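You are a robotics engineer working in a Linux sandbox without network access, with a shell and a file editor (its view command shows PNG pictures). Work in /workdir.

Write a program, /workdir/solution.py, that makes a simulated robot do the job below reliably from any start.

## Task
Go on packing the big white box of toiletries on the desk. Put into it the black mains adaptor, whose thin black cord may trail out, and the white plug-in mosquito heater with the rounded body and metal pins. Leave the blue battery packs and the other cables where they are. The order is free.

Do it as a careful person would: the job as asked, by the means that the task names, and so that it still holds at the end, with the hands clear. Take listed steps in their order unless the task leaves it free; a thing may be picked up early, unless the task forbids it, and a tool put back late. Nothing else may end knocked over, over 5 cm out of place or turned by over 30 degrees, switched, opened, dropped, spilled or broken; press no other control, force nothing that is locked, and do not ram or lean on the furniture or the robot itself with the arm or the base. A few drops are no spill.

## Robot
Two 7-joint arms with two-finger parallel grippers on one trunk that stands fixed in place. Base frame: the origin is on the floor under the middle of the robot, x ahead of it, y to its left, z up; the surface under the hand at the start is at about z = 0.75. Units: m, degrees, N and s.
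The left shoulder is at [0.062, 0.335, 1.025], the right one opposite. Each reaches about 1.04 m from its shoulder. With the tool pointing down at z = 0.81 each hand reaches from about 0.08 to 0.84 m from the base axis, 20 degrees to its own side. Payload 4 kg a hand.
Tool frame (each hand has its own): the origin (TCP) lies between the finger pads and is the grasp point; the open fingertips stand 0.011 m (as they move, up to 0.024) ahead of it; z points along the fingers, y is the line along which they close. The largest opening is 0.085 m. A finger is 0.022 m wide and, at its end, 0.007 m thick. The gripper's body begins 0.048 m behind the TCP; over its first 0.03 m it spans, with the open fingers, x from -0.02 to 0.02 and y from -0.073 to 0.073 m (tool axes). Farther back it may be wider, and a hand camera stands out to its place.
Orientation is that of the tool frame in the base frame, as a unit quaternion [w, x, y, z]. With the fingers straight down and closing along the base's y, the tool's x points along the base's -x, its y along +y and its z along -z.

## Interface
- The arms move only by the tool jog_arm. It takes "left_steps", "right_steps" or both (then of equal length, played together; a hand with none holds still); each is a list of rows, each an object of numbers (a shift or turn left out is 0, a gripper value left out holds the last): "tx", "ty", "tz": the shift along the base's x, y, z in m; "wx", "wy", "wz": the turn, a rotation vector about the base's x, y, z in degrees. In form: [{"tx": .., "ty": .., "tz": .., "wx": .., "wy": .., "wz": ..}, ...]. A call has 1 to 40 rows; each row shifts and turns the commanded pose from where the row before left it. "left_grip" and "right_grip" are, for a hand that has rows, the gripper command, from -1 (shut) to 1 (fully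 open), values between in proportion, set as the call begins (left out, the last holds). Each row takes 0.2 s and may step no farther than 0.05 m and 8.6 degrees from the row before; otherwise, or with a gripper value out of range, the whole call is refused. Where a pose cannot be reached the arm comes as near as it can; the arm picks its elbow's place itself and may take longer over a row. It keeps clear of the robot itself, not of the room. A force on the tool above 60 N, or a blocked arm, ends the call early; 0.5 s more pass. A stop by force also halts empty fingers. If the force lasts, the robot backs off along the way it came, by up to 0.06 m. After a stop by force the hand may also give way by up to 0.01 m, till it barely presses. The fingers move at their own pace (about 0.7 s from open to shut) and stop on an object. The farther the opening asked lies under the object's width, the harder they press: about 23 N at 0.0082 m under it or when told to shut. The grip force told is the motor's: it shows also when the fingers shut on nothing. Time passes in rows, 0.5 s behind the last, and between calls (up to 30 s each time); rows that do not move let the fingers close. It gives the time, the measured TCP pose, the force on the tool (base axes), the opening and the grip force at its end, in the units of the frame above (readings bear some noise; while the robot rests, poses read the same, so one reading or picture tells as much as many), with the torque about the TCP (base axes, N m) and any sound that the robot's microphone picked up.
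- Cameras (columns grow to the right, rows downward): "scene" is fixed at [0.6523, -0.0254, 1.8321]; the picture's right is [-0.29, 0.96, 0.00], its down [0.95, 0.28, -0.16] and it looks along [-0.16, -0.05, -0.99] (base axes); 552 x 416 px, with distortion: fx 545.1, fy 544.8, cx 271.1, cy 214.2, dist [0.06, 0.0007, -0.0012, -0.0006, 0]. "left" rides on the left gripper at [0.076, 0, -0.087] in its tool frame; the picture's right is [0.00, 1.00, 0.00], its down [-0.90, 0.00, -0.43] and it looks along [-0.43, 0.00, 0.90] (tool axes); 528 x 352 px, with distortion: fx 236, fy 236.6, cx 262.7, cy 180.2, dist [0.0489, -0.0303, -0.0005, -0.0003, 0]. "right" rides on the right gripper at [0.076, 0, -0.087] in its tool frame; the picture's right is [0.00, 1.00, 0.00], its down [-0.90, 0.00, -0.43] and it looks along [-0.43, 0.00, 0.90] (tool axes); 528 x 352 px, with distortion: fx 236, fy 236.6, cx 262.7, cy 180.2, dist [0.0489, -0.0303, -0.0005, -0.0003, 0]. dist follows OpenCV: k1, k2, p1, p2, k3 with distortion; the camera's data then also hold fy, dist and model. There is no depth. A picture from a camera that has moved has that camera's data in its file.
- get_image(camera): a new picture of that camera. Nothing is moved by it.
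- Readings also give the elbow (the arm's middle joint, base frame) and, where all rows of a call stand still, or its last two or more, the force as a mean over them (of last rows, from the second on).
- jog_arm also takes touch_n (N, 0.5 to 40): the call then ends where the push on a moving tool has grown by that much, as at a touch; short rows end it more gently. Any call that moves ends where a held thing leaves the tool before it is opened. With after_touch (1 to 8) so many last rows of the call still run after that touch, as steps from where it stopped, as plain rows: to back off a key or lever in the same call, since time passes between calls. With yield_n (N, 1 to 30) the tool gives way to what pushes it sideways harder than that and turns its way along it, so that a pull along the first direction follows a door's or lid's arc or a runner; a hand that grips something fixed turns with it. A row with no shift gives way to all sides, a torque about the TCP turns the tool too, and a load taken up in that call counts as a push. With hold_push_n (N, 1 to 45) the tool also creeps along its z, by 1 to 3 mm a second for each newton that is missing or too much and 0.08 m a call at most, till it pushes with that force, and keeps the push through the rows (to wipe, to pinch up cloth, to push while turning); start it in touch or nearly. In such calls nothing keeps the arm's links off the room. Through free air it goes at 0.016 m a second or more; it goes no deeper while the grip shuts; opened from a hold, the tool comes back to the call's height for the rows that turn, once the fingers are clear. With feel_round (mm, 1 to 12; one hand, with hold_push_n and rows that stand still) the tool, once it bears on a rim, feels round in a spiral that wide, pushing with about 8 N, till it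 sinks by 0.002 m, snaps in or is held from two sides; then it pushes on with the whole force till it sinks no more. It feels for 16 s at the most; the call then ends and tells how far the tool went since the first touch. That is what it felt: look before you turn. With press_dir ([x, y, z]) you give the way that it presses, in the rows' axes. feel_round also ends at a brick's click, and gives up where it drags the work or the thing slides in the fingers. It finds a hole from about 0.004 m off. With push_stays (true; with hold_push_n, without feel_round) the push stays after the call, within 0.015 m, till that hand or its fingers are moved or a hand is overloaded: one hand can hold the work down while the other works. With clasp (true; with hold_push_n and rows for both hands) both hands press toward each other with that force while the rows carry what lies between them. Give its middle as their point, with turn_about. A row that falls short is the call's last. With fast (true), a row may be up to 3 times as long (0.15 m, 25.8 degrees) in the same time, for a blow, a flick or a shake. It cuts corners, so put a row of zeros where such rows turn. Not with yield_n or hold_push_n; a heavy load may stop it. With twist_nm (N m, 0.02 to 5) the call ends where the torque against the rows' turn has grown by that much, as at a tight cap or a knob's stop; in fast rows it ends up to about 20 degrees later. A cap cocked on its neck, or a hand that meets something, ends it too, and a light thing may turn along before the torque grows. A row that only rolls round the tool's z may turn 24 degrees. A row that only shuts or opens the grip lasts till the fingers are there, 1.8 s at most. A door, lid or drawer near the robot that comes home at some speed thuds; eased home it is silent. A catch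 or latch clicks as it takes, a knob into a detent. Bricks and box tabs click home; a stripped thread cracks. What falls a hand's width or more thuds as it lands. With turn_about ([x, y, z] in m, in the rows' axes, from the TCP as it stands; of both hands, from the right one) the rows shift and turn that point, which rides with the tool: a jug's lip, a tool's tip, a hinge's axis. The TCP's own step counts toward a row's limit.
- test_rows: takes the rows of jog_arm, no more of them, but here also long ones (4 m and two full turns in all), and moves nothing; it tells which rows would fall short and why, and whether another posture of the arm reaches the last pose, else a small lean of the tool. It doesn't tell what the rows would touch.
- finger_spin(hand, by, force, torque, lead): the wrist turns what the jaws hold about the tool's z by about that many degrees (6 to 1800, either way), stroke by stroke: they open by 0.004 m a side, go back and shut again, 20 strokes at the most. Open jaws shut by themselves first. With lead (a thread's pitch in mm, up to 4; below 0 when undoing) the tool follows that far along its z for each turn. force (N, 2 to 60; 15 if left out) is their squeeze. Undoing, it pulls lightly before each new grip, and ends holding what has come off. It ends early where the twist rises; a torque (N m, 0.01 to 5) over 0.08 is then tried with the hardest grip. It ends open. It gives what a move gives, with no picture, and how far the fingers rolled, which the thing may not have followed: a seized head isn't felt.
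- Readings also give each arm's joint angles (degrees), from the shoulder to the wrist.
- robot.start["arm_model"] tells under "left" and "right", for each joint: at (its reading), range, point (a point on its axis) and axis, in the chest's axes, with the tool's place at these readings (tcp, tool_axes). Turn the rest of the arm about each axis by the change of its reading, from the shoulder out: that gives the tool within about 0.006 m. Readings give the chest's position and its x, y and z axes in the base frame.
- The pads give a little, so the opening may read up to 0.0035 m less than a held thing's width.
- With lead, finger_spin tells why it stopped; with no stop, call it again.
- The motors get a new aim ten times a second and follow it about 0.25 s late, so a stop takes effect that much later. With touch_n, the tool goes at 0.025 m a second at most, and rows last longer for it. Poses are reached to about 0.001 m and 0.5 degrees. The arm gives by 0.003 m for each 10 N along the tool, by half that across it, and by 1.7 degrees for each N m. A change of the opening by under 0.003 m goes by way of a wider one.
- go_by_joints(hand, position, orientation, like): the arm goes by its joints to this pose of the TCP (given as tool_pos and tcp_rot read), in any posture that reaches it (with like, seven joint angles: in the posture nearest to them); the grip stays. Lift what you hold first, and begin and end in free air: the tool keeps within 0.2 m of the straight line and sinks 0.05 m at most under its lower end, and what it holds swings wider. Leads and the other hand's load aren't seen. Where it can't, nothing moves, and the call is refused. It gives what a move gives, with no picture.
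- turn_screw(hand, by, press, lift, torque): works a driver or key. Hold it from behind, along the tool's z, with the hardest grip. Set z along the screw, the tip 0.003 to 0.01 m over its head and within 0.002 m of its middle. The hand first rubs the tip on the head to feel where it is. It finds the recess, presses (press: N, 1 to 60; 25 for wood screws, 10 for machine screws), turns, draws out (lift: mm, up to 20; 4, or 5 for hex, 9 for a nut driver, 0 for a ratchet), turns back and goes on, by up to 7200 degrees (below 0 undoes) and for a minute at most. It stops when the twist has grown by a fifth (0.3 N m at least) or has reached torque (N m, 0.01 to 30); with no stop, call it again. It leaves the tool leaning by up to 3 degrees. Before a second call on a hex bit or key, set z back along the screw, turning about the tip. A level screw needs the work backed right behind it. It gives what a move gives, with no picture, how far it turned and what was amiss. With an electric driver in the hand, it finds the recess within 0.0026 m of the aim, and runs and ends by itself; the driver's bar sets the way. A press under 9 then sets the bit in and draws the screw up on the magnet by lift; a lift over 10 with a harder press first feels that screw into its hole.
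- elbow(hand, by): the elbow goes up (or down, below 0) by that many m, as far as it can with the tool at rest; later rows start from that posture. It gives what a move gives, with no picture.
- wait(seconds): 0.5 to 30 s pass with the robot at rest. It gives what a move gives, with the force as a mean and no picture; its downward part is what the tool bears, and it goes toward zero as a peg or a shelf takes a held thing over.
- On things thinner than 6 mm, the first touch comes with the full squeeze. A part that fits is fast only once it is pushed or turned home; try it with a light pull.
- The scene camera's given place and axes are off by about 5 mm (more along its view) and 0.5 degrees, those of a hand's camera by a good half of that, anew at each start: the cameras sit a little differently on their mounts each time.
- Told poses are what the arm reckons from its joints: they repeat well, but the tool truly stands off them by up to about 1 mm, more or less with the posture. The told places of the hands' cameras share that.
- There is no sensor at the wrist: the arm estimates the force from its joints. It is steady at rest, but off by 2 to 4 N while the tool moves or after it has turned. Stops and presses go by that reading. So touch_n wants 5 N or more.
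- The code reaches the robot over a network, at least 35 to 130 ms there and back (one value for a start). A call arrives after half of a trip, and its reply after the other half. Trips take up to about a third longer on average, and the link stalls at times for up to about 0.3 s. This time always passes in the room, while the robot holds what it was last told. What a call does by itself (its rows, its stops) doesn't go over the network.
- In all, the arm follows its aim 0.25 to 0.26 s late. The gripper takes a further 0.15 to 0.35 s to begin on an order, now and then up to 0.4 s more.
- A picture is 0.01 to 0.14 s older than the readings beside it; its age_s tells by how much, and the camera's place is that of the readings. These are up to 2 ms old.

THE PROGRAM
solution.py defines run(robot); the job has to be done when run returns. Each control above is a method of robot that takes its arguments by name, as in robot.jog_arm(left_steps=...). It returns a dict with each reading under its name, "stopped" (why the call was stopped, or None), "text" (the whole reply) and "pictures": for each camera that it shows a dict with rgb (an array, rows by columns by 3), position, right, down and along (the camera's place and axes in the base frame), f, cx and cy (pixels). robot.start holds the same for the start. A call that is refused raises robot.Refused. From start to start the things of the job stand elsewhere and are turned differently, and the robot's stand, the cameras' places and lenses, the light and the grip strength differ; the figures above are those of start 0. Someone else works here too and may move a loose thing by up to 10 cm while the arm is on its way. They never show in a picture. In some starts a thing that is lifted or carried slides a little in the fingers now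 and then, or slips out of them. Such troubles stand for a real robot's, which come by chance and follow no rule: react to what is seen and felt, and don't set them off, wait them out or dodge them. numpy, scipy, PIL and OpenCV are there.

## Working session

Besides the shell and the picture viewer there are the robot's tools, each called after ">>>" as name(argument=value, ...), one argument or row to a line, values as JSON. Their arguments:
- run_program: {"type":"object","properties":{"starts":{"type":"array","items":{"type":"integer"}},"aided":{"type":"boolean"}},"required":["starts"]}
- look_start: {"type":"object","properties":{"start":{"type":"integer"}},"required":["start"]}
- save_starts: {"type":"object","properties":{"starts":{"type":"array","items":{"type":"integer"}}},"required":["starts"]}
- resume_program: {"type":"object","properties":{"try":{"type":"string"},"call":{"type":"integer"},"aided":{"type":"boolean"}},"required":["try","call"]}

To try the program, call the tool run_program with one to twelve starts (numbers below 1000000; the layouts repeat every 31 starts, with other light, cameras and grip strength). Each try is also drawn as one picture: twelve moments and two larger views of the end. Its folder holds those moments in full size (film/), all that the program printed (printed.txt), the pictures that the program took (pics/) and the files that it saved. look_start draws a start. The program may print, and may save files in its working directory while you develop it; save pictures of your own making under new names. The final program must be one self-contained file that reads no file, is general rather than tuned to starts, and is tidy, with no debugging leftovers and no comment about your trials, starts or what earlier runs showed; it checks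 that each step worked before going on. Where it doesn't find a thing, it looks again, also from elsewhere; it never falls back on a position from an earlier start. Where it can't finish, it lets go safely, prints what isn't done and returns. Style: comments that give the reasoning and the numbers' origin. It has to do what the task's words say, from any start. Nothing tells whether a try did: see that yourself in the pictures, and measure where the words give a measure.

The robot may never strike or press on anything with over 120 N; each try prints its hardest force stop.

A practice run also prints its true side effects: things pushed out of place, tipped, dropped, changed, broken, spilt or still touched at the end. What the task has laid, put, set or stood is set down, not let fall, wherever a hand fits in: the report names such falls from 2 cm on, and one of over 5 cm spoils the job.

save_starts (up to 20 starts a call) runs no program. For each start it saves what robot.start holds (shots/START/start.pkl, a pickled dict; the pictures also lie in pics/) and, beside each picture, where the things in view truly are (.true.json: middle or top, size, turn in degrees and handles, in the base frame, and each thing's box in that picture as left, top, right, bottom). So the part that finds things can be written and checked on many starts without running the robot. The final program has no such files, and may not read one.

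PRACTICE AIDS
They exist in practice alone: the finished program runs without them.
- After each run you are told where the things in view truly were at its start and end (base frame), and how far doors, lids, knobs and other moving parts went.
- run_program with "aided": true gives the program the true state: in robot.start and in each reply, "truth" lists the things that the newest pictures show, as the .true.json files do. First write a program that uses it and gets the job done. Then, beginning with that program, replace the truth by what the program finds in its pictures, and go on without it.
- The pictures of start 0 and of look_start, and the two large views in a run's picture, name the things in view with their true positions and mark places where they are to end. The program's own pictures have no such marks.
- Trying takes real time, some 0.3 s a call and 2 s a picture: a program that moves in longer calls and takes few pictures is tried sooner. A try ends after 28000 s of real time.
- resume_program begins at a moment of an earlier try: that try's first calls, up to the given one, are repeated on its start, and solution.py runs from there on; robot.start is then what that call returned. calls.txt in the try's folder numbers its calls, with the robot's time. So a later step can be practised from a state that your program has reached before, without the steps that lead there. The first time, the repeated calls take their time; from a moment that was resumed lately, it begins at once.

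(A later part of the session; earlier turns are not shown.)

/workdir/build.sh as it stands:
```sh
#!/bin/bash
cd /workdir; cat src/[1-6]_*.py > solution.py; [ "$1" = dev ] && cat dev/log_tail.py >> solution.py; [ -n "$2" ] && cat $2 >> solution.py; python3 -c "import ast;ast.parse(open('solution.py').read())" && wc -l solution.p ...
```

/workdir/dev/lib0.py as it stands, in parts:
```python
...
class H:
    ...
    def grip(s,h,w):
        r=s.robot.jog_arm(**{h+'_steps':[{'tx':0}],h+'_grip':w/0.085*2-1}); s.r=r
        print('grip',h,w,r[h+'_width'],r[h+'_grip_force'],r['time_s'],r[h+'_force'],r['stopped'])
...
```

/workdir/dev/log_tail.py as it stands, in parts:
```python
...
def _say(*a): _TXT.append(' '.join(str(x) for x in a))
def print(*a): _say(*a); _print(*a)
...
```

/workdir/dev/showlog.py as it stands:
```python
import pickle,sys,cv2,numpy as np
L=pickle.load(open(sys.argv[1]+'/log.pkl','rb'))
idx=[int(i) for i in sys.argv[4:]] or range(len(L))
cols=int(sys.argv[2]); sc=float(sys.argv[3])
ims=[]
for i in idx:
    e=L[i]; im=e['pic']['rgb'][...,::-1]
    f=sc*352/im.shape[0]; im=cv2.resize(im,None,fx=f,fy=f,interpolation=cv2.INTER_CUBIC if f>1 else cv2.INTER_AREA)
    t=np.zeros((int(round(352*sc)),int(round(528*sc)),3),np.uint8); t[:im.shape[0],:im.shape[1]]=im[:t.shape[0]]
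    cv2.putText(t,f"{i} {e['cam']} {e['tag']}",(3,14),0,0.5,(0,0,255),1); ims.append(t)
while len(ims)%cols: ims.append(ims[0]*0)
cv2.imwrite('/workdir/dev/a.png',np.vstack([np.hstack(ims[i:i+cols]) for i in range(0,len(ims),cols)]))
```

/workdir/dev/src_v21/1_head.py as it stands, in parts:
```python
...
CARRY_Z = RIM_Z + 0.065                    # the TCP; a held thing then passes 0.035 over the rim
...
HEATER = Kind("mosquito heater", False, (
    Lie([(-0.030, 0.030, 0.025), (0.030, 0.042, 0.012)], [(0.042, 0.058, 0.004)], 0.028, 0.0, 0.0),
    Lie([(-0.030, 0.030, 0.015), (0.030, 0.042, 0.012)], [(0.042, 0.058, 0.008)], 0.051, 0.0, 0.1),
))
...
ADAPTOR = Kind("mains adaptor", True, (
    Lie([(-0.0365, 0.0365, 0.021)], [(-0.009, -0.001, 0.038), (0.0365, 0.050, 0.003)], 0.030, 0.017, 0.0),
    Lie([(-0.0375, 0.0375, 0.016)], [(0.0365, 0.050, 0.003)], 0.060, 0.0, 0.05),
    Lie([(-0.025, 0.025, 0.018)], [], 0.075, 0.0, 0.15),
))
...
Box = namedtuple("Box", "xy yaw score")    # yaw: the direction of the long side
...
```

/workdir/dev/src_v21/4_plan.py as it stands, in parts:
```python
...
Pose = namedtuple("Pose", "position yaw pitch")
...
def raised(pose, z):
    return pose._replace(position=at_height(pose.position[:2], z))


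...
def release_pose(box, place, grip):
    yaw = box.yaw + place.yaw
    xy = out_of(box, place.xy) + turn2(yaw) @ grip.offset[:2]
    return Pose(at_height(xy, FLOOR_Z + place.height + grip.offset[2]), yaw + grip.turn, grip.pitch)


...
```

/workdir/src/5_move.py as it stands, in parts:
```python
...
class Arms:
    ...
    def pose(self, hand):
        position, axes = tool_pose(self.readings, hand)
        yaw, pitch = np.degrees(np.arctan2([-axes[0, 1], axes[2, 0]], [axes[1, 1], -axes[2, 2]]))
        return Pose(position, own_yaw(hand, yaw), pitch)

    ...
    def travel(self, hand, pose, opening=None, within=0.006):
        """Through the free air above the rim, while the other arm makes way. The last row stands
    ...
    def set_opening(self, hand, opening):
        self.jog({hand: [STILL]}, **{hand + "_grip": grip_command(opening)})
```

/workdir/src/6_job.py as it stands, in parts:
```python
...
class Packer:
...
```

View /workdir/runs/021_start403/film.png

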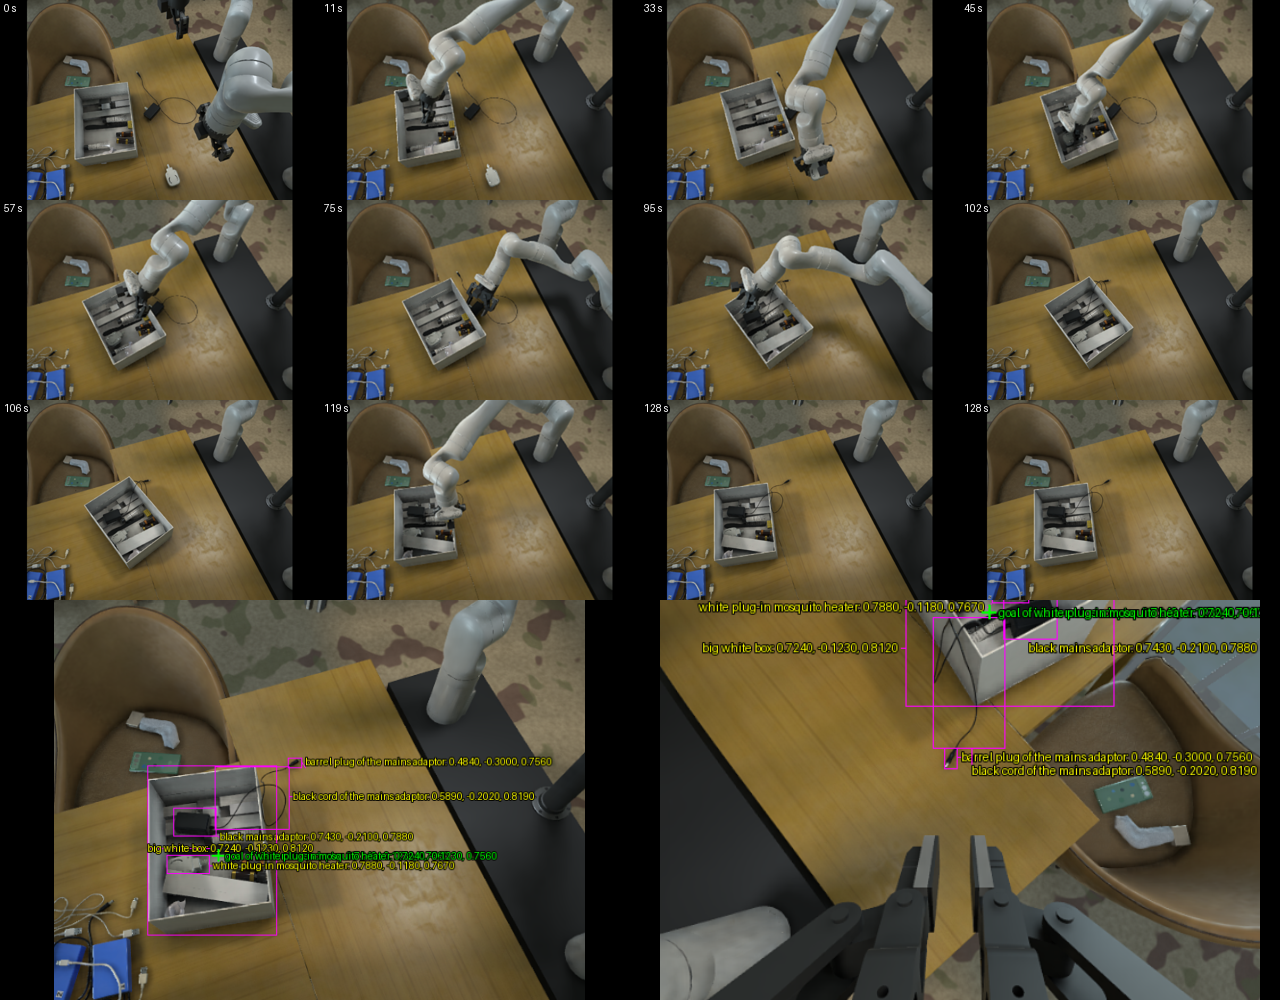

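```bash
cd /workdir && cut -c1-190 runs/021_start403/log.txt
```

```text
   pic 0 scene _run<run<<module>
 * box Box([ 0.6315 -0.098 ] 108.9 s=0.78) True
   pic 1 scene comes_to_rest<_r<leave_in_order
   pic 2 scene comes_to_rest<_r<leave_in_order
 * box Box([ 0.6315 -0.098 ] 108.9 s=0.78) True
 * stirred False
    108.4 r 10 travel<draw_box_to<leave_in_order      [ 0.524  -0.1346  0.9397] y-71 p0 w0.0453 g0 F[0.3, 1.7, 1.4] 
    112.0 r 15 sink<draw_box_to<leave_in_order        [ 0.5238 -0.1353  0.8693] y-71 p0 w0.0453 g0 F[-1.4, 0.6, 1.3] 
    113.4 r  1 set_opening<draw_box_to<leave_in_order [ 0.5219 -0.1356  0.869 ] y-71 p-0 w0.0028 g38 F[-3.8, -0.9, 1.1] 
    118.7 r 20 draw_box_to<leave_in_order<_run        [ 0.613  -0.1017  0.8691] y-100 p0 w0.0028 g37 F[-0.2, -0.5, -4.2] 
    120.6 r  1 set_opening<let_go<draw_box_to         [ 0.6134 -0.1037  0.8697] y-100 p0 w0.0147 g0 F[1.0, -0.8, -1.6] 
    122.4 r  5 rise<let_go<draw_box_to                [ 0.6136 -0.1034  0.9408] y-100 p0 w0.0147 g0 F[1.8, 0.7, -1.9] 
    125.2 r 11 travel<park<comes_to_rest              [ 0.3792 -0.4401  1.0995] y-130 p35 w0.0147 g0 F[-1.1, -0.6, -2.6] 
   pic 3 scene comes_to_rest<_r<leave_in_order
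   pic 4 scene comes_to_rest<_r<leave_in_order
 * box Box([ 0.6445 -0.0955] 110.7 s=0.06) False
   pic 5 scene check_box<comes_to_rest<_r
 * box Box([ 0.6425 -0.0975] 110.9 s=0.06) False
 * box Box([ 0.726 -0.12 ] 79.6 s=0.74) True
 * stirred False
Box(xy=array([ 0.726, -0.12 ]), yaw=np.float64(79.6), score=np.float64(0.7440260887145996)) Box(xy=array([ 0.725 , -0.1245]), yaw=np.float64(79.6), score=1)
```

```bash
cd /workdir && cat > dev/inject.py <<'E'

import os as _os, re as _re
_m = _re.search(r'start(\d+)', _os.getcwd())
_START = int(_m.group(1)) if _m else -1
_MODES = {1001: 'dropH', 1002: 'dropA', 1003: 'boxH', 1004: 'boxA', 1005: 'movedH', 1006: 'moved2A', 1007: 'boxmoved', 1008: 'dropH', 1009: 'dropA'}
_MODE = _MODES.get(_START, '')
_done = set()
def _once(tag):
    if tag in _done: return False
    _done.add(tag); print('INJECT', _MODE, tag); return True
_put = Packer.put_in
def _p(self, thing, grip, place):
    me = 'H' if thing.kind is HEATER else 'A'; hand = grip.hand
    if _MODE == 'drop' + me and _once('drop'):
        p = self.arms.pose(hand)
        self.arms.travel(hand, Pose(p.position + [-0.02, 0, 0], p.yaw + 10, p.pitch - 20 if _START < 1008 else p.pitch + 20))
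        self.arms.set_opening(hand, 0.085); self.arms.set_opening(hand, 0.0)
    if _MODE == 'box' + me and _once('box'):
        self.arms.travel(hand, raised(release_pose(self.box, place, grip), CARRY_Z))
        self.arms.set_opening(hand, 0.075); self.arms.set_opening(hand, 0.0)
    if _MODE == 'boxmoved' and me == 'H' and _once('boxmoved'):
        self.box = Box(self.box.xy + [-0.05, 0.07], self.box.yaw + 15, 1)
    return _put(self, thing, grip, place)
Packer.put_in = _p
_pick = Packer.pick_up
def _pu(self, thing):
    if _MODE == 'movedH' and thing.kind is HEATER and _once('moved'):
        thing = thing._replace(xy=thing.xy + [-0.07, 0.06], yaw=thing.yaw + 25)
    if _MODE == 'moved2A' and thing.kind is ADAPTOR and _once('moved'):
        thing = thing._replace(xy=thing.xy + [-0.04, -0.09], yaw=thing.yaw - 25)
    return _pick(self, thing)
Packer.pick_up = _pu
_say('cwd', _os.getcwd(), _MODE)
E
./build.sh dev dev/inject.py; python3 -c "print([n%31 for n in range(1001,1010)])"
```

```text
1232 solution.py
[9, 10, 11, 12, 13, 14, 15, 16, 17]
```

>>> run_program(
  starts=[421,403,428,1001,1002,1003,1004,1005,1006,1007,1008,1009],
)

```text
start 421: the program ran to its end; ended at 99 s after 55 calls; force stops 0; side effects: none; picture: runs/022_start421/film.png
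truly, at the start (base frame, m): black mains adaptor middle [0.514, -0.094, 0.765], turned -92.0 degrees; big white box middle [0.724, -0.06, 0.812], turned -97.0 degrees; white plug-in mosquito heater middle [0.53, 0.208, 0.764], turned -90.0 degrees; black cord of the mains adaptor middle [0.424, -0.097, 0.756]; barrel plug of the mains adaptor middle [0.512, -0.303, 0.754], turned -169.0 degrees; cap of the body lotion tube middle [0.618, -0.132, 0.767], turned -96.0 degrees; white carton of cotton pads middle [0.668, 0.081, 0.762], turned -96.0 degrees; white tube of body lotion middle [0.671, -0.138, 0.76], turned -96.0 degrees
truly, at the end (base frame, m): black mains adaptor middle [0.769, -0.068, 0.775], turned -75.0 degrees; big white box middle [0.724, -0.06, 0.812], turned -97.0 degrees; white plug-in mosquito heater middle [0.699, -0.1, 0.767], turned -50.0 degrees
The mosquito heater lies in the box.
The mains adaptor lies in the box.
rest True after 3 s dark [np.True_]

start 403: the program ran to its end; ended at 93 s after 55 calls; force stops 0; side effects: none; picture: runs/022_start403/film.png
truly, at the start (base frame, m): black mains adaptor middle [0.514, -0.144, 0.765], turned -92.0 degrees; big white box middle [0.722, -0.127, 0.812], turned 80.0 degrees; white plug-in mosquito heater middle [0.53, 0.158, 0.764], turned -90.0 degrees; black cord of the mains adaptor middle [0.424, -0.147, 0.756]
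truly, at the end (base frame, m): black mains adaptor middle [0.734, -0.095, 0.77], turned 83.0 degrees; big white box middle [0.702, -0.11, 0.812], turned 86.0 degrees; white plug-in mosquito heater middle [0.752, -0.165, 0.776], turned 89.0 degrees
The mosquito heater lies in the box.
The mains adaptor lies in the box.
rest True after 3 s dark [np.True_]

start 428: the program ran to its end; ended at 346 s after 210 calls; force stops 0; side effects: usb charger does not stay where it was left; picture: runs/022_start428/film.png
truly, at the start (base frame, m): black mains adaptor middle [0.514, -0.094, 0.765], turned -92.0 degrees; big white box middle [0.707, 0.138, 0.812], turned 84.0 degrees; white plug-in mosquito heater middle [0.53, 0.208, 0.764], turned -90.0 degrees; black cord of the mains adaptor middle [0.424, -0.097, 0.756]
truly, at the end (base frame, m): black mains adaptor middle [0.704, 0.164, 0.768], turned 4.0 degrees; big white box middle [0.707, 0.138, 0.812], turned 84.0 degrees; white plug-in mosquito heater middle [0.679, 0.063, 0.77], turned -92.0 degrees
Setback with the mosquito heater: the left arm does not get to its pose.
The mosquito heater lies in the box.
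The mains adaptor lies in the box.
rest False after 162 s dark [np.True_]
Not done: things in the box are still shifting.

start 1001: the program crashed; ended at 66 s after 43 calls; force stops 0; side effects: heater was dropped, not set down; white plug-in mosquito heater was let fall 16 cm into its place; picture: runs/022_start1001/film.png
truly, at the start (base frame, m): black mains adaptor middle [0.514, -0.194, 0.765], turned -92.0 degrees; big white box middle [0.74, -0.095, 0.812], turned 97.0 degrees; white plug-in mosquito heater middle [0.53, 0.108, 0.764], turned -90.0 degrees; black cord of the mains adaptor middle [0.424, -0.197, 0.756]; barrel plug of the mains adaptor middle [0.512, -0.403, 0.754], turned -169.0 degrees; cap of the toner bottle middle [0.631, -0.021, 0.765], turned -83.0 degrees; white carton of cotton buds middle [0.679, -0.204, 0.765], turned 97.0 degrees
truly, at the end (base frame, m): black mains adaptor middle [0.514, -0.194, 0.765], turned -92.0 degrees; big white box middle [0.74, -0.095, 0.812], turned 97.0 degrees; white plug-in mosquito heater middle [0.75, 0.12, 0.775], turned 7.0 degrees; broad white shoe cloth carton middle [0.722, 0.027, 0.762], turned 97.0 degrees; output plug of pack one middle [0.879, 0.178, 0.755], turned 110.0 degrees; white tube of body lotion middle [0.773, -0.007, 0.76], turned 98.0 degrees; cap of the body lotion tube middle [0.825, 0.001, 0.767], turned 98.0 degrees; brown bottle of toner middle [0.663, -0.017, 0.765], turned -83.0 degrees; charging jack of pack one middle [0.898, 0.221, 0.756], turned -78.0 degrees; cap of the hair oil bottle middle [0.688, -0.041, 0.767], turned 92.0 degrees; cap of the toner bottle middle [0.631, -0.021, 0.765], turned -83.0 degrees; brown bottle of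 hair oil middle [0.656, -0.043, 0.766], turned 92.0 degrees; pale pouch with a shower cap middle [0.723, -0.079, 0.764]; output lead of pack one middle [0.955, 0.139, 0.753]; flat usb plug of the cream cable middle [0.922, 0.023, 0.754], turned 164.0 degrees; charging lead of pack one middle [0.96, 0.156, 0.753]
truly, parts that move: red switch of the socket block turns from -12 (shut) to 12 (open) degrees: -12 at the start, -12 to -12 on the way, -12 at the end
INJECT dropH drop
Setback with the mosquito heater: it slipped out of the fingers.
Traceback (most recent call last):
  File "solution.py", line 1197, in run
    try: _run(robot)
         ~~~~^^^^^^^
  File "solution.py", line 1114, in run
    if packer.try_packing(kind):
       ~~~~~~~~~~~~~~~~~~^^^^^^
  File "solution.py", line 1047, in try_packing
    thing, plan = self.pick_up(thing)
                  ~~~~~~~~~~~~^^^^^^^
  File "solution.py", line 1230, in _pu
    return _pick(self, thing)
  File "solution.py", line 1172, in _w
    r = f(*a, **k); _say(' *', name, _fmt(r))
  File "solution.py", line 958, in pick_up
    plan = self.choose(thing)
  File "solution.py", line 1172, in _w
    r = f(*a, **k); _say(' *', name, _fmt(r))
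  File "solution.py", line 895, in choose
    plans = plans_leaving_room(self.contents, self.box, thing, later)
  File "solution.py", line 640, in plans_leaving_room
    plans = ranked_plans(contents, box, thing)
  File "solution.py", line 1172, in _w
    r = f(*a, **k); _say(' *', name, _fmt(r))
  File "solution.py", line 627, in ranked_plans
    pairs = [(grip, best_place(contents, box, thing, grip, rests)) for grip in possible_grips(thing, box)]
                    ~~~~~~~~~~^^^^^^^^^^^^^^^^^^^^^^^^^^^^^^^^^^^
  File "solution.py", line 605, in best_place
    total += np.maximum(overlap + 0.002, 0) / 0.004 + 2 * contents.restless[under][:, low[:, 2] < 0.025].max(1)
                                                          ~~~~~~~~~~~~~~~~~~~~~~~~~~~~~~~~~~~~~~~~~~~~~~~~~~^^^
ValueError: zero-size array to reduction operation maximum which has no identity

start 1002: the program ran to its end; ended at 189 s after 110 calls; force stops 0; side effects: none; picture: runs/022_start1002/film.png
truly, at the start (base frame, m): black mains adaptor middle [0.514, -0.144, 0.765], turned -92.0 degrees; big white box middle [0.724, 0.034, 0.812], turned -85.0 degrees; white plug-in mosquito heater middle [0.53, 0.158, 0.764], turned -90.0 degrees; black cord of the mains adaptor middle [0.424, -0.147, 0.756]; white carton of cotton pads middle [0.642, 0.161, 0.762], turned -85.0 degrees; barrel plug of the mains adaptor middle [0.512, -0.353, 0.754], turned -169.0 degrees
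truly, at the end (base frame, m): black mains adaptor middle [0.703, -0.068, 0.787], turned 105.0 degrees; big white box middle [0.724, 0.034, 0.812], turned -85.0 degrees; white plug-in mosquito heater middle [0.761, 0.15, 0.792], turned 49.0 degrees; red switch of the socket block middle [0.33, 0.705, 0.778], turned to -12.0 degrees (shut -12.0, open 12.0)
truly, parts that move: red switch of the socket block turns from -12 (shut) to 12 (open) degrees: -12 at the start, -12 to -12 on the way, -12 at the end
The mosquito heater lies in the box.
Setback with the mains adaptor: the fingers did not close on the mains adaptor's body.
Setback with the mains adaptor: the fingers did not close on the mains adaptor's body.
INJECT dropA drop
Setback with the mains adaptor: it slipped out of the fingers.
The mains adaptor lies in the box.
rest True after 3 s dark [np.True_]

start 1003: the program ran to its end; ended at 118 s after 64 calls; force stops 0; side effects: heater was dropped, not set down; white plug-in mosquito heater was let fall 16 cm into its place; picture: runs/022_start1003/film.png
truly, at the start (base frame, m): black mains adaptor middle [0.564, -0.144, 0.765], turned -92.0 degrees; big white box middle [0.753, 0.053, 0.812], turned -91.0 degrees; white plug-in mosquito heater middle [0.58, 0.158, 0.764], turned -90.0 degrees; black cord of the mains adaptor middle [0.474, -0.147, 0.756]
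truly, at the end (base frame, m): black mains adaptor middle [0.797, 0.139, 0.794], turned 0.0 degrees; big white box middle [0.753, 0.053, 0.812], turned -91.0 degrees; white plug-in mosquito heater middle [0.743, -0.004, 0.77], turned 37.0 degrees; red switch of the socket block middle [0.38, 0.705, 0.778], turned to -12.0 degrees (shut -12.0, open 12.0)
truly, parts that move: red switch of the socket block turns from -12 (shut) to 12 (open) degrees: -12 at the start, -12 to -12 on the way, -12 at the end
INJECT boxH box
Setback with the mosquito heater: it slipped out of the fingers.
The mosquito heater lies in the box.
The mains adaptor lies in the box.
rest True after 3 s dark [np.True_]

start 1004: the program ran to its end; ended at 116 s after 71 calls; force stops 0; side effects: adaptor was dropped, not set down; black mains adaptor was let fall 13 cm into its place; picture: runs/022_start1004/film.png
truly, at the start (base frame, m): black mains adaptor middle [0.564, -0.144, 0.765], turned -92.0 degrees; big white box middle [0.798, 0.04, 0.812], turned 91.0 degrees; white plug-in mosquito heater middle [0.58, 0.158, 0.764], turned -90.0 degrees
truly, at the end (base frame, m): black mains adaptor middle [0.812, 0.084, 0.777], turned -92.0 degrees; big white box middle [0.798, 0.04, 0.812], turned 91.0 degrees; white plug-in mosquito heater middle [0.805, 0.13, 0.78], turned -94.0 degrees
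The mosquito heater lies in the box.
INJECT boxA box
Setback with the mains adaptor: it slipped out of the fingers.
The mains adaptor lies in the box.
rest True after 14 s dark []

start 1005: the program ran to its end; ended at 110 s after 65 calls; force stops 0; side effects: none; picture: runs/022_start1005/film.png
truly, at the start (base frame, m): black mains adaptor middle [0.564, -0.144, 0.765], turned -92.0 degrees; big white box middle [0.772, 0.002, 0.812], turned 78.0 degrees; white plug-in mosquito heater middle [0.58, 0.158, 0.764], turned -90.0 degrees; black cord of the mains adaptor middle [0.474, -0.147, 0.756]
truly, at the end (base frame, m): black mains adaptor middle [0.814, -0.085, 0.787], turned -86.0 degrees; big white box middle [0.772, 0.002, 0.812], turned 78.0 degrees; white plug-in mosquito heater middle [0.835, 0.077, 0.784], turned -161.0 degrees; red switch of the socket block middle [0.38, 0.705, 0.778], turned to -12.0 degrees (shut -12.0, open 12.0)
truly, parts that move: red switch of the socket block turns from -12 (shut) to 12 (open) degrees: -12 at the start, -12 to -12 on the way, -12 at the end
INJECT movedH moved
Setback with the mosquito heater: the mosquito heater is not where it was seen.
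The mosquito heater lies in the box.
The mains adaptor lies in the box.
rest True after 3 s dark [np.True_]

start 1006: the program ran to its end; ended at 129 s after 69 calls; force stops 0; side effects: none; picture: runs/022_start1006/film.png
truly, at the start (base frame, m): black mains adaptor middle [0.514, -0.194, 0.765], turned -92.0 degrees; big white box middle [0.714, 0.094, 0.813], turned -84.0 degrees; white plug-in mosquito heater middle [0.53, 0.108, 0.764], turned -90.0 degrees; black cord of the mains adaptor middle [0.424, -0.197, 0.756]
truly, at the end (base frame, m): black mains adaptor middle [0.751, 0.146, 0.79], turned 96.0 degrees; big white box middle [0.717, 0.094, 0.816], turned -84.0 degrees; white plug-in mosquito heater middle [0.725, 0.05, 0.772], turned 96.0 degrees; red switch of the socket block middle [0.33, 0.655, 0.778], turned to -12.0 degrees (shut -12.0, open 12.0); black cord of the mains adaptor middle [0.615, 0.186, 0.831]
truly, parts that move: red switch of the socket block turns from -12 (shut) to 12 (open) degrees: -12 at the start, -12 to -12 on the way, -12 at the end
The mosquito heater lies in the box.
INJECT moved2A moved
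The mains adaptor lies in the box.
rest True after 3 s dark [np.True_]

start 1007: the program ran to its end; ended at 107 s after 67 calls; force stops 0; side effects: none; picture: runs/022_start1007/film.png
truly, at the start (base frame, m): black mains adaptor middle [0.564, -0.144, 0.765], turned -92.0 degrees; big white box middle [0.762, 0.027, 0.812], turned 86.0 degrees; white plug-in mosquito heater middle [0.58, 0.158, 0.764], turned -90.0 degrees; black cord of the mains adaptor middle [0.474, -0.147, 0.756]; barrel plug of the mains adaptor middle [0.562, -0.353, 0.754], turned -169.0 degrees; white carton of cotton buds middle [0.681, -0.07, 0.765], turned 88.0 degrees; white carton of thread middle [0.687, -0.102, 0.762], turned 86.0 degrees
truly, at the end (base frame, m): black mains adaptor middle [0.731, 0.032, 0.781], turned 128.0 degrees; big white box middle [0.762, 0.027, 0.812], turned 86.0 degrees; white plug-in mosquito heater middle [0.811, -0.058, 0.786], turned -103.0 degrees
INJECT boxmoved boxmoved
The mosquito heater lies in the box.
The mains adaptor lies in the box.
rest True after 14 s dark [np.True_]

start 1008: the program ran to its end; ended at 90 s after 56 calls; force stops 0; side effects: heater was dropped, not set down; white plug-in mosquito heater was let fall 15 cm into its place; picture: runs/022_start1008/film.png
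truly, at the start (base frame, m): black mains adaptor middle [0.514, -0.194, 0.765], turned -92.0 degrees; big white box middle [0.731, -0.042, 0.812], turned -90.0 degrees; white plug-in mosquito heater middle [0.53, 0.108, 0.764], turned -90.0 degrees; black cord of the mains adaptor middle [0.424, -0.197, 0.756]; barrel plug of the mains adaptor middle [0.512, -0.403, 0.754], turned -169.0 degrees; cap of the body lotion tube middle [0.635, -0.127, 0.767], turned -89.0 degrees; white tube of body lotion middle [0.688, -0.126, 0.76], turned -89.0 degrees; black comb middle [0.711, -0.093, 0.781], turned -74.0 degrees
truly, at the end (base frame, m): black mains adaptor middle [0.715, -0.119, 0.778], turned 41.0 degrees; big white box middle [0.731, -0.042, 0.812], turned -90.0 degrees; white plug-in mosquito heater middle [0.531, -0.006, 0.764], turned -79.0 degrees; red switch of the socket block middle [0.33, 0.655, 0.778], turned to -12.0 degrees (shut -12.0, open 12.0); barrel plug of the mains adaptor middle [0.562, -0.218, 0.754], turned 146.0 degrees
truly, parts that move: red switch of the socket block turns from -12 (shut) to 12 (open) degrees: -12 at the start, -12 to -12 on the way, -12 at the end
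INJECT dropH drop
Setback with the mosquito heater: it slipped out of the fingers.
The mosquito heater lies in the box.
The mains adaptor lies in the box.
rest True after 3 s dark [np.True_]

start 1009: the program ran to its end; ended at 139 s after 80 calls; force stops 0; side effects: none; picture: runs/022_start1009/film.png
truly, at the start (base frame, m): black mains adaptor middle [0.564, -0.144, 0.765], turned -92.0 degrees; big white box middle [0.781, -0.028, 0.812], turned 73.0 degrees; white plug-in mosquito heater middle [0.58, 0.158, 0.764], turned -90.0 degrees; black cord of the mains adaptor middle [0.474, -0.147, 0.756]; barrel plug of the mains adaptor middle [0.562, -0.353, 0.754], turned -169.0 degrees; white carton of thread middle [0.679, -0.137, 0.762], turned 73.0 degrees; white carton of cotton buds middle [0.681, -0.103, 0.765], turned 73.0 degrees
truly, at the end (base frame, m): black mains adaptor middle [0.785, -0.103, 0.787], turned 48.0 degrees; big white box middle [0.781, -0.028, 0.812], turned 73.0 degrees; white plug-in mosquito heater middle [0.831, 0.031, 0.776], turned -123.0 degrees; barrel plug of the mains adaptor middle [0.577, -0.237, 0.759], turned 98.0 degrees
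The mosquito heater lies in the box.
INJECT dropA drop
Setback with the mains adaptor: it slipped out of the fingers.
The mains adaptor lies in the box.
rest True after 3 s dark [np.True_]
```

```bash
cd /workdir && for r in 1002; do echo == $r; grep -v "\* box\|ranked" runs/022_start$r/log.txt | cut -c1-175 | sed -n '/heater lies/,$p' | head -90; done
```

```text
== 1002
The mosquito heater lies in the box.
 * guess_thing Thing(mains adaptor L0 [ 0.512 -0.132] 210 s=0.64)
     60.4 r+12 travel<look_from_above<find_on_desk    [ 0.489  -0.1556  0.9586] y-135 p25 w0.0851 g0 F[5.9, 2.1, 3.9] 
   pic 13 right look_from_above<find_on_desk<try_packing
   pic 14 scene check_box<find_on_desk<try_packing
 * find_thing Thing(mains adaptor L0 [ 0.517 -0.131] -150 s=0.82)
     65.4 l+15 travel<choose<pick_up                  [ 0.5053 -0.1377  0.9409] y30 p10 w0.0664 g0 F[-0.8, 0.6, 1.1] 
 * can_follow True
 * choose Plan(3.60 Grip(left t180 p10 aside 0.000 open 0.066 c=0.60) Place([0.066 0.051] 105 h=0.022 c=3.00))
   pic 15 left go_down_to<pick_up<_pu
   pic 16 scene check_box<go_down_to<pick_up
 * see_again Thing(mains adaptor L0 [ 0.52  -0.131] -148 s=0.79)
     71.5 l 25 sink<go_down_to<pick_up                [ 0.5078 -0.1386  0.8232] y32 p10 w0.0664 g0 F[-0.5, 0.3, 1.1] 
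   pic 17 left go_down_to<pick_up<_pu
 * see_again Thing(mains adaptor L0 [ 0.523 -0.128] -148 s=0.65)
     74.3 l 10 sink<go_down_to<pick_up                [ 0.5107 -0.1364  0.7798] y32 p10 w0.0664 g1 F[-0.2, -0.4, 2.0] 
     76.2 l  1 set_opening<pick_up<_pu                [ 0.5118 -0.1379  0.7865] y32 p10 w0.0525 g42 F[-2.3, -0.1, 8.1] 
Setback with the mains adaptor: the fingers did not close on the mains adaptor's body.
     79.4 l  1 set_opening<let_go<free_hands          [ 0.5117 -0.1377  0.7868] y32 p10 w0.0648 g0 F[-1.6, -0.6, -2.7] 
     81.6 l  8 rise<let_go<free_hands                 [ 0.5107 -0.1359  0.9311] y32 p10 w0.0648 g0 F[0.0, -0.8, -2.9] 
 * guess_thing Thing(mains adaptor L0 [ 0.512 -0.132] 210 s=0.64)
     85.7 r+14 travel<look_from_above<find_on_desk    [ 0.4897 -0.1555  0.959 ] y-135 p25 w0.0851 g0 F[5.1, 0.6, 2.0] 
   pic 18 right look_from_above<find_on_desk<try_packing
   pic 19 scene check_box<find_on_desk<try_packing
 * find_thing Thing(mains adaptor L0 [ 0.517 -0.13 ] -150 s=0.82)
     90.8 l+15 travel<choose<pick_up                  [ 0.5052 -0.1372  0.9399] y30 p10 w0.0659 g0 F[-0.9, 0.2, -1.7] 
 * can_follow True
 * choose Plan(3.59 Grip(left t180 p10 aside 0.000 open 0.066 c=0.59) Place([0.066 0.051] 105 h=0.022 c=3.00))
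   pic 20 left go_down_to<pick_up<_pu
   pic 21 scene check_box<go_down_to<pick_up
 * see_again Thing(mains adaptor L0 [ 0.52 -0.13] -150 s=0.82)
     96.9 l 25 sink<go_down_to<pick_up                [ 0.5072 -0.1373  0.822 ] y30 p10 w0.0659 g0 F[1.9, -0.8, 0.4] 
   pic 22 left go_down_to<pick_up<_pu
 * see_again Thing(mains adaptor L0 [ 0.523 -0.127] -150 s=0.67)
     99.8 l 10 sink<go_down_to<pick_up                [ 0.5107 -0.135   0.7804] y30 p10 w0.0664 g1 F[-1.8, -0.7, 4.9] 
    101.8 l  1 set_opening<pick_up<_pu                [ 0.5121 -0.136   0.7865] y30 p10 w0.0525 g43 F[-2.2, 0.5, 11.7] 
Setback with the mains adaptor: the fingers did not close on the mains adaptor's body.
    105.0 l  1 set_opening<let_go<free_hands          [ 0.5122 -0.1357  0.7868] y30 p10 w0.0653 g0 F[-1.5, -0.3, 0.9] 
    107.2 l  8 rise<let_go<free_hands                 [ 0.5098 -0.1342  0.931 ] y30 p10 w0.0648 g0 F[-1.0, 0.3, -1.1] 
 * guess_thing Thing(mains adaptor L0 [ 0.512 -0.132] 210 s=0.64)
    111.5 r+14 travel<look_from_above<find_on_desk    [ 0.4899 -0.1538  0.9589] y-135 p25 w0.0851 g0 F[3.5, 2.1, 2.5] 
   pic 23 right look_from_above<find_on_desk<try_packing
   pic 24 scene check_box<find_on_desk<try_packing
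 * find_thing Thing(mains adaptor L0 [ 0.517 -0.129] -152 s=0.83)
 * can_follow True
 * choose Plan(3.92 Grip(right t0 p10 aside 0.000 open 0.066 c=0.38) Place([-0.096  0.015] 45 h=0.018 c=3.54))
    114.3 r  4 travel<go_down_to<pick_up              [ 0.5    -0.1391  0.9403] y-152 p11 w0.0664 g0 F[6.1, 1.6, 2.4] 
   pic 25 right go_down_to<pick_up<_pu
   pic 26 scene check_box<go_down_to<pick_up
 * see_again Thing(mains adaptor L0 [ 0.517 -0.13 ] -150 s=0.74)
    120.3 r 25 sink<go_down_to<pick_up                [ 0.4996 -0.139   0.8225] y-150 p10 w0.0664 g0 F[-2.1, 0.6, 1.4] 
   pic 27 right go_down_to<pick_up<_pu
 * see_again Thing(mains adaptor L0 [ 0.518 -0.131] -150 s=0.65)
    123.2 r 10 sink<go_down_to<pick_up                [ 0.5014 -0.1411  0.7784] y-150 p10 w0.0664 g0 F[-0.1, -0.6, -1.5] 
    125.1 r  1 set_opening<pick_up<_pu                [ 0.5014 -0.1412  0.7788] y-150 p10 w0.0432 g43 F[-0.2, -0.9, -1.5] 
    127.4 r  8 rise<pick_up<_pu                       [ 0.5017 -0.1411  0.94  ] y-150 p10 w0.0432 g44 F[1.0, -0.3, -1.2] 
 * pick_up [Thing(mains adaptor L0 [ 0.518 -0.131] -150 s=0.65), Plan(3.92 Grip(right t0 p10 aside 0.000 open 0.066 c=0.38) Place([-0.096  0.015] 45 h=0.018 c=3.54))]
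INJECT dropA drop
    128.8 r  4 travel<_p<try_packing                  [ 0.4813 -0.1407  0.9399] y-140 p-10 w0.0432 g43 F[-0.7, 1.0, -0.8] 
    130.7 r  1 set_opening<_p<try_packing             [ 0.4812 -0.141   0.94  ] y-140 p-10 w0.0851 g0 F[-0.7, 1.9, 0.3] 
    132.5 r  1 set_opening<_p<try_packing             [ 0.4812 -0.141   0.94  ] y-140 p-10 w0.0000 g35 F[-1.6, 1.9, 0.0] 
    135.5 r 12 travel<put_in<_p                       [ 0.6994 -0.0485  0.9397] y-220 p10 w0.0000 g36 F[0.6, 0.9, -1.8] 
Setback with the mains adaptor: it slipped out of the fingers.
    138.3 r  1 set_opening<let_go<free_hands          [ 0.6992 -0.0487  0.9397] y-220 p10 w0.0120 g0 F[0.4, 0.8, -1.9] 
    142.6 l+12 travel<look_from_above<inspect_box     [0.6691 0.097  0.9676] y180 p25 w0.0848 g0 F[-0.6, -0.4, 1.1] 
   pic 28 left look_from_above<inspect_box<has_arrived
    143.9 l  3 travel<look_from_above<inspect_box     [0.7188 0.0346 0.969 ] y180 p25 w0.0851 g0 F[-1.5, 0.4, 2.1] 
   pic 29 left look_from_above<inspect_box<has_arrived
    145.3 l  3 travel<look_from_above<inspect_box     [ 0.6679 -0.0246  0.9696] y180 p25 w0.0851 g0 F[-0.5, -1.4, 2.0] 
   pic 30 left look_from_above<inspect_box<has_arrived
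    146.6 l  3 travel<look_from_above<inspect_box     [0.6688 0.0355 0.9693] y180 p25 w0.0851 g0 F[-1.1, -1.3, 0.7] 
   pic 31 left look_from_above<inspect_box<has_arrived
 * measure_box Box([0.721  0.0365] 94.8 s=0.87)
 * map_contents Contents
 * heap_grew False
 * guess_thing Thing(mains adaptor L0 [ 0.512 -0.132] 210 s=0.64)
    151.5 r+12 travel<look_from_above<find_on_desk    [ 0.4887 -0.1549  0.9587] y-135 p25 w0.0851 g0 F[0.9, -0.6, -0.6] 
   pic 32 right look_from_above<find_on_desk<try_packing
   pic 33 scene check_box<find_on_desk<try_packing
 * find_thing Thing(mains adaptor L0 [ 0.489 -0.135] -163 s=0.79)
 * can_follow True
 * choose Plan(3.63 Grip(right t0 p10 aside 0.000 open 0.066 c=0.38) Place([-0.096  0.015] 45 h=0.018 c=3.25))
    154.7 r  5 travel<go_down_to<pick_up              [ 0.471  -0.1408  0.9407] y-163 p10 w0.0664 g0 F[1.2, -0.9, -0.6] 
   pic 34 right go_down_to<pick_up<_pu
   pic 35 scene check_box<go_down_to<pick_up
 * see_again Thing(mains adaptor L0 [ 0.49  -0.137] -163 s=0.73)
    160.8 r 25 sink<go_down_to<pick_up                [ 0.4714 -0.1429  0.8223] y-163 p10 w0.0664 g0 F[-1.6, 0.6, 0.9] 
   pic 36 right go_down_to<pick_up<_pu
 * see_again Thing(mains adaptor L0 [ 0.49  -0.139] -163 s=0.63)
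    163.6 r 10 sink<go_down_to<pick_up                [ 0.4715 -0.1444  0.7777] y-163 p10 w0.0664 g0 F[1.2, -1.7, -1.2] 
```

```bash
cd /workdir && for r in 428; do echo == $r; grep -v "pic \|\* box\|ranked\|stirred" runs/022_start$r/log.txt | cut -c1-175 ; done; echo; grep -v "pic \|\* box\|ranked\|stirred" runs/022_start1008/log.txt | cut -c1-175 | sed -n '/INJECT/,/lies in/p'
```

```text
== 428
cwd /workdir/runs/022_start428 
 * guess_thing Thing(mosquito heater L0 [0.528 0.212] 90 s=0.58)
      5.3 l+19 travel<look_from_above<find_on_desk    [0.5053 0.2355 0.9594] y135 p25 w0.0852 g0 F[-3.6, -2.2, -2.7] 
 * find_thing Thing(mosquito heater L0 [0.53  0.219] -90 s=0.85)
      8.2 l  7 travel<look_from_above<inspect_box     [0.6488 0.1957 0.9688] y180 p25 w0.0852 g0 F[-3.1, -1.0, -3.2] 
      9.4 l  3 travel<look_from_above<inspect_box     [0.7022 0.1439 0.9689] y180 p25 w0.0852 g0 F[-4.9, -1.6, -4.0] 
     10.7 l  3 travel<look_from_above<inspect_box     [0.6526 0.0841 0.9698] y180 p25 w0.0852 g0 F[-2.6, -0.7, -3.1] 
     11.9 l  3 travel<look_from_above<inspect_box     [0.6522 0.1446 0.9685] y180 p25 w0.0852 g0 F[-3.6, -2.1, -3.5] 
 * measure_box Box([0.7072 0.1378] 83.9 s=0.84)
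 * map_contents Contents
 * guess_thing Thing(mains adaptor L0 [ 0.516 -0.084] 210 s=0.68)
 * can_follow True
 * choose Plan(4.08 Grip(left t180 p40 aside -0.011 open 0.084 c=0.88) Place([-0.072  0.021] 180 h=0.034 c=3.20))
     18.6 l 13 travel<go_down_to<pick_up              [0.5192 0.2276 0.9404] y90 p40 w0.0852 g0 F[-1.5, -1.2, -2.1] 
 * see_again Thing(mosquito heater L0 [0.529 0.217] -90 s=0.84)
 * guess_thing Thing(mains adaptor L0 [ 0.516 -0.084] 210 s=0.68)
 * choose None
     22.6 l 12 travel<slide_clear<pick_up             [0.5287 0.2166 0.9405] y174 p25 w0.0852 g0 F[-4.0, -1.6, -4.3] 
 * see_again Thing(mosquito heater L0 [0.532 0.22 ] -90 s=0.84)
     24.5 l  1 set_opening<slide_clear<pick_up        [0.5286 0.2165 0.9403] y174 p25 w0.0000 g26 F[-3.9, -1.5, -4.0] 
     30.3 l 26 sink<land<slide_clear                  [0.529  0.2161 0.8152] y174 p25 w0.0000 g26 F[0.2, -0.7, 0.9] 
     32.7 l 13 sink<land<slide_clear                  [0.529  0.2172 0.8044] y174 p25 w0.0000 g26 F[-0.4, 0.1, 1.3] stopped in row 9 (left hand): the force on the tool changed
     35.1 l  9 slide_clear<pick_up<_pu                [0.4907 0.221  0.8041] y174 p25 w0.0000 g23 F[1.0, 0.0, 5.7] 
     37.0 l  7 rise<slide_clear<pick_up               [0.4889 0.2221 0.9377] y174 p25 w0.0000 g27 F[0.3, 1.9, -1.4] 
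     38.8 l  1 set_opening<slide_clear<pick_up        [0.4888 0.221  0.9383] y174 p25 w0.0852 g0 F[0.2, 1.5, -1.0] 
 * find_thing Thing(mosquito heater L0 [0.493 0.224] -90 s=0.87)
 * guess_thing Thing(mains adaptor L0 [ 0.516 -0.084] 210 s=0.68)
 * can_follow True
 * choose Plan(4.72 Grip(left t0 p25 aside 0.000 open 0.074 c=0.00) Place([-0.09   0.009] 0 h=0.008 c=4.72))
     44.6 l 13 travel<go_down_to<pick_up              [0.4935 0.2184 0.9387] y270 p25 w0.0744 g0 F[1.3, 0.9, 0.3] 
 * see_again Thing(mosquito heater L0 [0.491 0.227] -90 s=0.85)
     50.5 l 25 sink<go_down_to<pick_up                [0.4912 0.2222 0.8236] y270 p25 w0.0744 g0 F[-0.3, 0.5, 1.0] 
 * see_again Thing(mosquito heater L0 [0.491 0.226] -90 s=0.67)
     53.5 l 11 sink<go_down_to<pick_up                [0.4909 0.221  0.7784] y270 p25 w0.0744 g0 F[-1.2, -0.5, 0.8] 
     55.3 l  1 set_opening<pick_up<_pu                [0.4911 0.2209 0.7787] y270 p25 w0.0508 g33 F[-1.6, -0.3, 0.9] 
     57.6 l  8 rise<pick_up<_pu                       [0.491  0.2207 0.941 ] y270 p25 w0.0508 g32 F[0.1, -0.1, -1.9] 
 * pick_up [Thing(mosquito heater L0 [0.491 0.226] -90 s=0.67), Plan(4.72 Grip(left t0 p25 aside 0.000 open 0.074 c=0.00) Place([-0.09   0.009] 0 h=0.008 c=4.72))]
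     63.2 l 25 travel<put_in<_p                       [0.6831 0.0597 0.94  ] y84 p25 w0.0508 g33 F[-0.9, -0.2, -1.1] 
     69.0 l 29 sink<land<put_in                       [0.6789 0.0589 0.8344] y84 p25 w0.0508 g33 F[0.2, -0.1, 0.4] stopped in row 25 (left hand): the force on the tool changed
     70.5 l 30 sink<land<put_in                       [0.6791 0.0606 0.8313] y84 p25 w0.0508 g32 F[-1.6, -0.6, 0.4] stopped in row 5 (left hand): the force on the tool changed
     72.6 l  6 rise<travel<put_in                     [0.6794 0.0603 0.9405] y84 p25 w0.0508 g32 F[0.0, 0.0, -0.5] 
     77.6 l 28 travel<put_in<_p                       [0.6659 0.2042 0.9394] y247 p25 w0.0508 g33 F[-0.5, -0.7, 1.4] 
     78.4 l  7 travel<put_in<_p                       [0.6661 0.2066 0.9391] y248 p25 w0.0508 g33 F[-1.0, -0.8, 1.2] 
Setback with the mosquito heater: the left arm does not get to its pose.
     81.5 l  5 travel<free_hands<try_packing          [0.4901 0.221  0.9409] y271 p25 w0.0508 g33 F[1.6, -0.7, -0.2] 
     88.5 l 32 sink<free_hands<try_packing            [0.4915 0.2211 0.7887] y270 p25 w0.0508 g32 F[-1.6, 0.1, 0.6] 
     90.8 l  8 sink<free_hands<try_packing            [0.4909 0.2208 0.7793] y270 p25 w0.0508 g33 F[-0.5, -0.6, 0.7] stopped in row 8 (left hand): the force on the tool change
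     91.9 l  1 set_opening<let_go<free_hands          [0.4909 0.2208 0.7793] y270 p25 w0.0624 g0 F[-0.1, -0.4, -0.1] 
     94.1 l  8 rise<let_go<free_hands                 [0.4903 0.2212 0.94  ] y271 p25 w0.0624 g0 F[0.3, 1.2, -1.3] 
 * guess_thing Thing(mosquito heater L0 [0.528 0.212] 90 s=0.57)
     98.8 l 18 travel<look_from_above<find_on_desk    [0.5062 0.2342 0.9581] y135 p25 w0.0852 g0 F[-0.5, 0.2, -2.2] 
 * find_thing Thing(mosquito heater L0 [0.492 0.223] -90 s=0.86)
 * guess_thing Thing(mains adaptor L0 [ 0.516 -0.084] 210 s=0.68)
 * can_follow True
 * choose Plan(4.74 Grip(left t0 p25 aside 0.000 open 0.074 c=0.00) Place([-0.09   0.009] 0 h=0.008 c=4.74))
    105.6 l 18 travel<go_down_to<pick_up              [0.4927 0.2169 0.9392] y270 p25 w0.0744 g0 F[1.6, 1.8, 0.4] 
 * see_again Thing(mosquito heater L0 [0.491 0.227] -90 s=0.86)
    111.8 l 26 sink<go_down_to<pick_up                [0.4906 0.2222 0.8243] y270 p25 w0.0744 g0 F[-1.0, -0.9, 1.0] 
 * see_again Thing(mosquito heater L0 [0.49  0.226] -90 s=0.67)
    114.7 l 11 sink<go_down_to<pick_up                [0.49   0.2209 0.7781] y270 p25 w0.0744 g0 F[-0.3, -0.5, -1.2] 
    116.6 l  1 set_opening<pick_up<_pu                [0.4904 0.2208 0.7786] y270 p25 w0.0508 g33 F[-0.3, -0.4, -1.9] 
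    118.7 l  8 rise<pick_up<_pu                       [0.4905 0.2206 0.94  ] y270 p25 w0.0508 g33 F[-1.1, -0.4, -3.9] 
 * pick_up [Thing(mosquito heater L0 [0.49  0.226] -90 s=0.67), Plan(4.74 Grip(left t0 p25 aside 0.000 open 0.074 c=0.00) Place([-0.09   0.009] 0 h=0.008 c=4.74))]
    124.3 l 25 travel<put_in<_p                       [0.6824 0.0522 0.9405] y84 p25 w0.0508 g32 F[-0.2, 0.2, -3.4] 
    130.8 l 29 sink<land<put_in                       [0.685  0.0523 0.7995] y84 p25 w0.0508 g32 F[0.2, 1.1, 1.3] 
    132.9 l 12 sink<land<put_in                       [0.6853 0.0524 0.7945] y84 p25 w0.0508 g33 F[0.3, -0.7, -0.1] stopped in row 8 (left hand): the force on the tool changed
    134.0 l  1 set_opening<let_go<put_in              [0.6855 0.0522 0.795 ] y85 p25 w0.0640 g0 F[1.4, -0.2, 1.2] 
    136.2 l  8 rise<let_go<put_in                     [0.6846 0.0513 0.9395] y85 p25 w0.0636 g0 F[-0.7, -2.1, -1.2] 
 * put_in Place([-0.09   0.009] 0 h=0.008 c=4.74)
    139.3 l 13 travel<look_from_above<inspect_box     [0.6516 0.1962 0.9698] y180 p25 w0.0852 g0 F[-1.4, -1.3, -2.2] 
    140.8 l  3 travel<look_from_above<inspect_box     [0.7026 0.1444 0.968 ] y180 p25 w0.0852 g0 F[-1.3, -0.2, -1.8] 
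    142.0 l  3 travel<look_from_above<inspect_box     [0.6522 0.0832 0.9694] y180 p26 w0.0852 g0 F[-0.9, -1.2, -1.5] 
    143.2 l  3 travel<look_from_above<inspect_box     [0.6527 0.1448 0.9687] y180 p25 w0.0852 g0 F[-1.0, -2.9, -2.1] 
 * measure_box Box([0.7068 0.14  ] 84.1 s=0.75)
 * map_contents Contents
 * heap_grew True
The mosquito heater lies in the box.
 * guess_thing Thing(mains adaptor L0 [ 0.516 -0.084] 210 s=0.68)
    147.4 r+10 travel<look_from_above<find_on_desk    [ 0.4938 -0.1061  0.9581] y-135 p25 w0.0852 g0 F[1.8, -1.0, -1.6] 
 * find_thing Thing(mains adaptor L0 [ 0.515 -0.087] -150 s=0.90)
    153.5 l+14 travel<choose<pick_up                  [ 0.4978 -0.0961  0.9391] y210 p10 w0.0664 g0 F[-1.9, -1.9, -3.5] 
 * can_follow True
 * choose Plan(2.02 Grip(left t0 p10 aside 0.000 open 0.066 c=0.38) Place([ 0.03  -0.003] 90 h=0.000 c=1.65))
 * see_again Thing(mains adaptor L0 [ 0.515 -0.084] -150 s=0.76)
    159.4 l 25 sink<go_down_to<pick_up                [ 0.4989 -0.0938  0.8252] y210 p10 w0.0664 g0 F[-0.8, -0.6, 1.8] 
 * see_again Thing(mains adaptor L0 [ 0.515 -0.084] -148 s=0.66)
    162.4 l 11 sink<go_down_to<pick_up                [ 0.4989 -0.0941  0.7779] y212 p10 w0.0664 g0 F[1.0, 1.1, 2.2] 
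    164.3 l  1 set_opening<pick_up<_pu                [ 0.4989 -0.0938  0.7779] y212 p10 w0.0436 g33 F[0.4, 0.6, 0.9] 
    166.6 l  8 rise<pick_up<_pu                       [ 0.4983 -0.0933  0.9405] y212 p10 w0.0436 g33 F[1.4, 1.0, -2.7] 
 * pick_up [Thing(mains adaptor L0 [ 0.515 -0.084] -148 s=0.66), Plan(2.02 Grip(left t0 p10 aside 0.000 open 0.066 c=0.38) Place([ 0.03  -0.003] 90 h=0.000 c=1.65))]
    168.9 l  9 travel<put_in<_p                       [0.6932 0.1713 0.9392] y174 p10 w0.0436 g33 F[0.8, 0.7, -2.0] 
    176.0 l 32 sink<land<put_in                       [0.6979 0.1743 0.7921] y174 p10 w0.0436 g33 F[0.4, 0.7, 1.3] 
    178.2 l  8 sink<land<put_in                       [0.6986 0.1744 0.7808] y174 p10 w0.0436 g33 F[0.3, 0.4, 1.9] 
    179.3 l  1 set_opening<let_go<put_in              [0.6978 0.1744 0.7781] y174 p10 w0.0564 g0 F[-0.6, 1.0, -0.4] 
    181.4 l  8 rise<let_go<put_in                     [0.6982 0.1749 0.9412] y174 p10 w0.0564 g0 F[-0.8, 0.6, -2.6] 
 * put_in Place([ 0.03  -0.003] 90 h=0.000 c=1.65)
    184.3 l 11 travel<park<try_packing                [0.3803 0.4395 1.1001] y130 p35 w0.0564 g0 F[1.0, 1.3, -1.2] 
 * dark_body_at True
The mains adaptor lies in the box.
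Not done: things in the box are still shifting.

INJECT dropH drop
     33.8 r  4 travel<_p<try_packing                  [0.5075 0.1155 0.9399] y-80 p30 w0.0508 g37 F[1.9, -1.1, -2.9] 
     35.1 r  1 set_opening<_p<try_packing             [0.5079 0.1159 0.94  ] y-80 p30 w0.0852 g0 F[-0.7, -0.8, -2.4] 
     37.1 r  1 set_opening<_p<try_packing             [0.5078 0.1159 0.9401] y-80 p30 w0.0000 g24 F[-0.6, -0.2, -1.8] 
     40.5 r 14 travel<put_in<_p                       [ 0.7159 -0.0775  0.939 ] y-179 p10 w0.0000 g24 F[-0.3, -0.3, -2.8] 
Setback with the mosquito heater: it slipped out of the fingers.
     43.7 r  1 set_opening<let_go<free_hands          [ 0.7159 -0.0776  0.9398] y-179 p10 w0.0120 g0 F[0.9, -0.6, -3.1] 
     45.6 r  3 travel<look_from_above<inspect_box     [ 0.6797 -0.1019  0.9694] y-180 p25 w0.0852 g0 F[-0.7, -0.4, -1.9] 
     46.9 r  3 travel<look_from_above<inspect_box     [ 0.7283 -0.0394  0.9687] y-180 p25 w0.0852 g0 F[0.5, -0.2, -4.2] 
     48.1 r  3 travel<look_from_above<inspect_box     [0.6781 0.0197 0.9688] y-180 p25 w0.0852 g0 F[-0.3, 0.8, -4.2] 
     49.4 r  3 travel<look_from_above<inspect_box     [ 0.6785 -0.0401  0.9695] y-180 p25 w0.0852 g0 F[-2.8, 1.1, -2.4] 
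 * measure_box Box([ 0.731 -0.04 ] 90.6 s=0.86)
 * map_contents Contents
 * heap_grew True
The mosquito heater lies in the box.
```

```bash
cd /workdir && python3 dev/showlog.py runs/022_start1002 2 1.4 13 15 17 27
```

```text
(no output)
```

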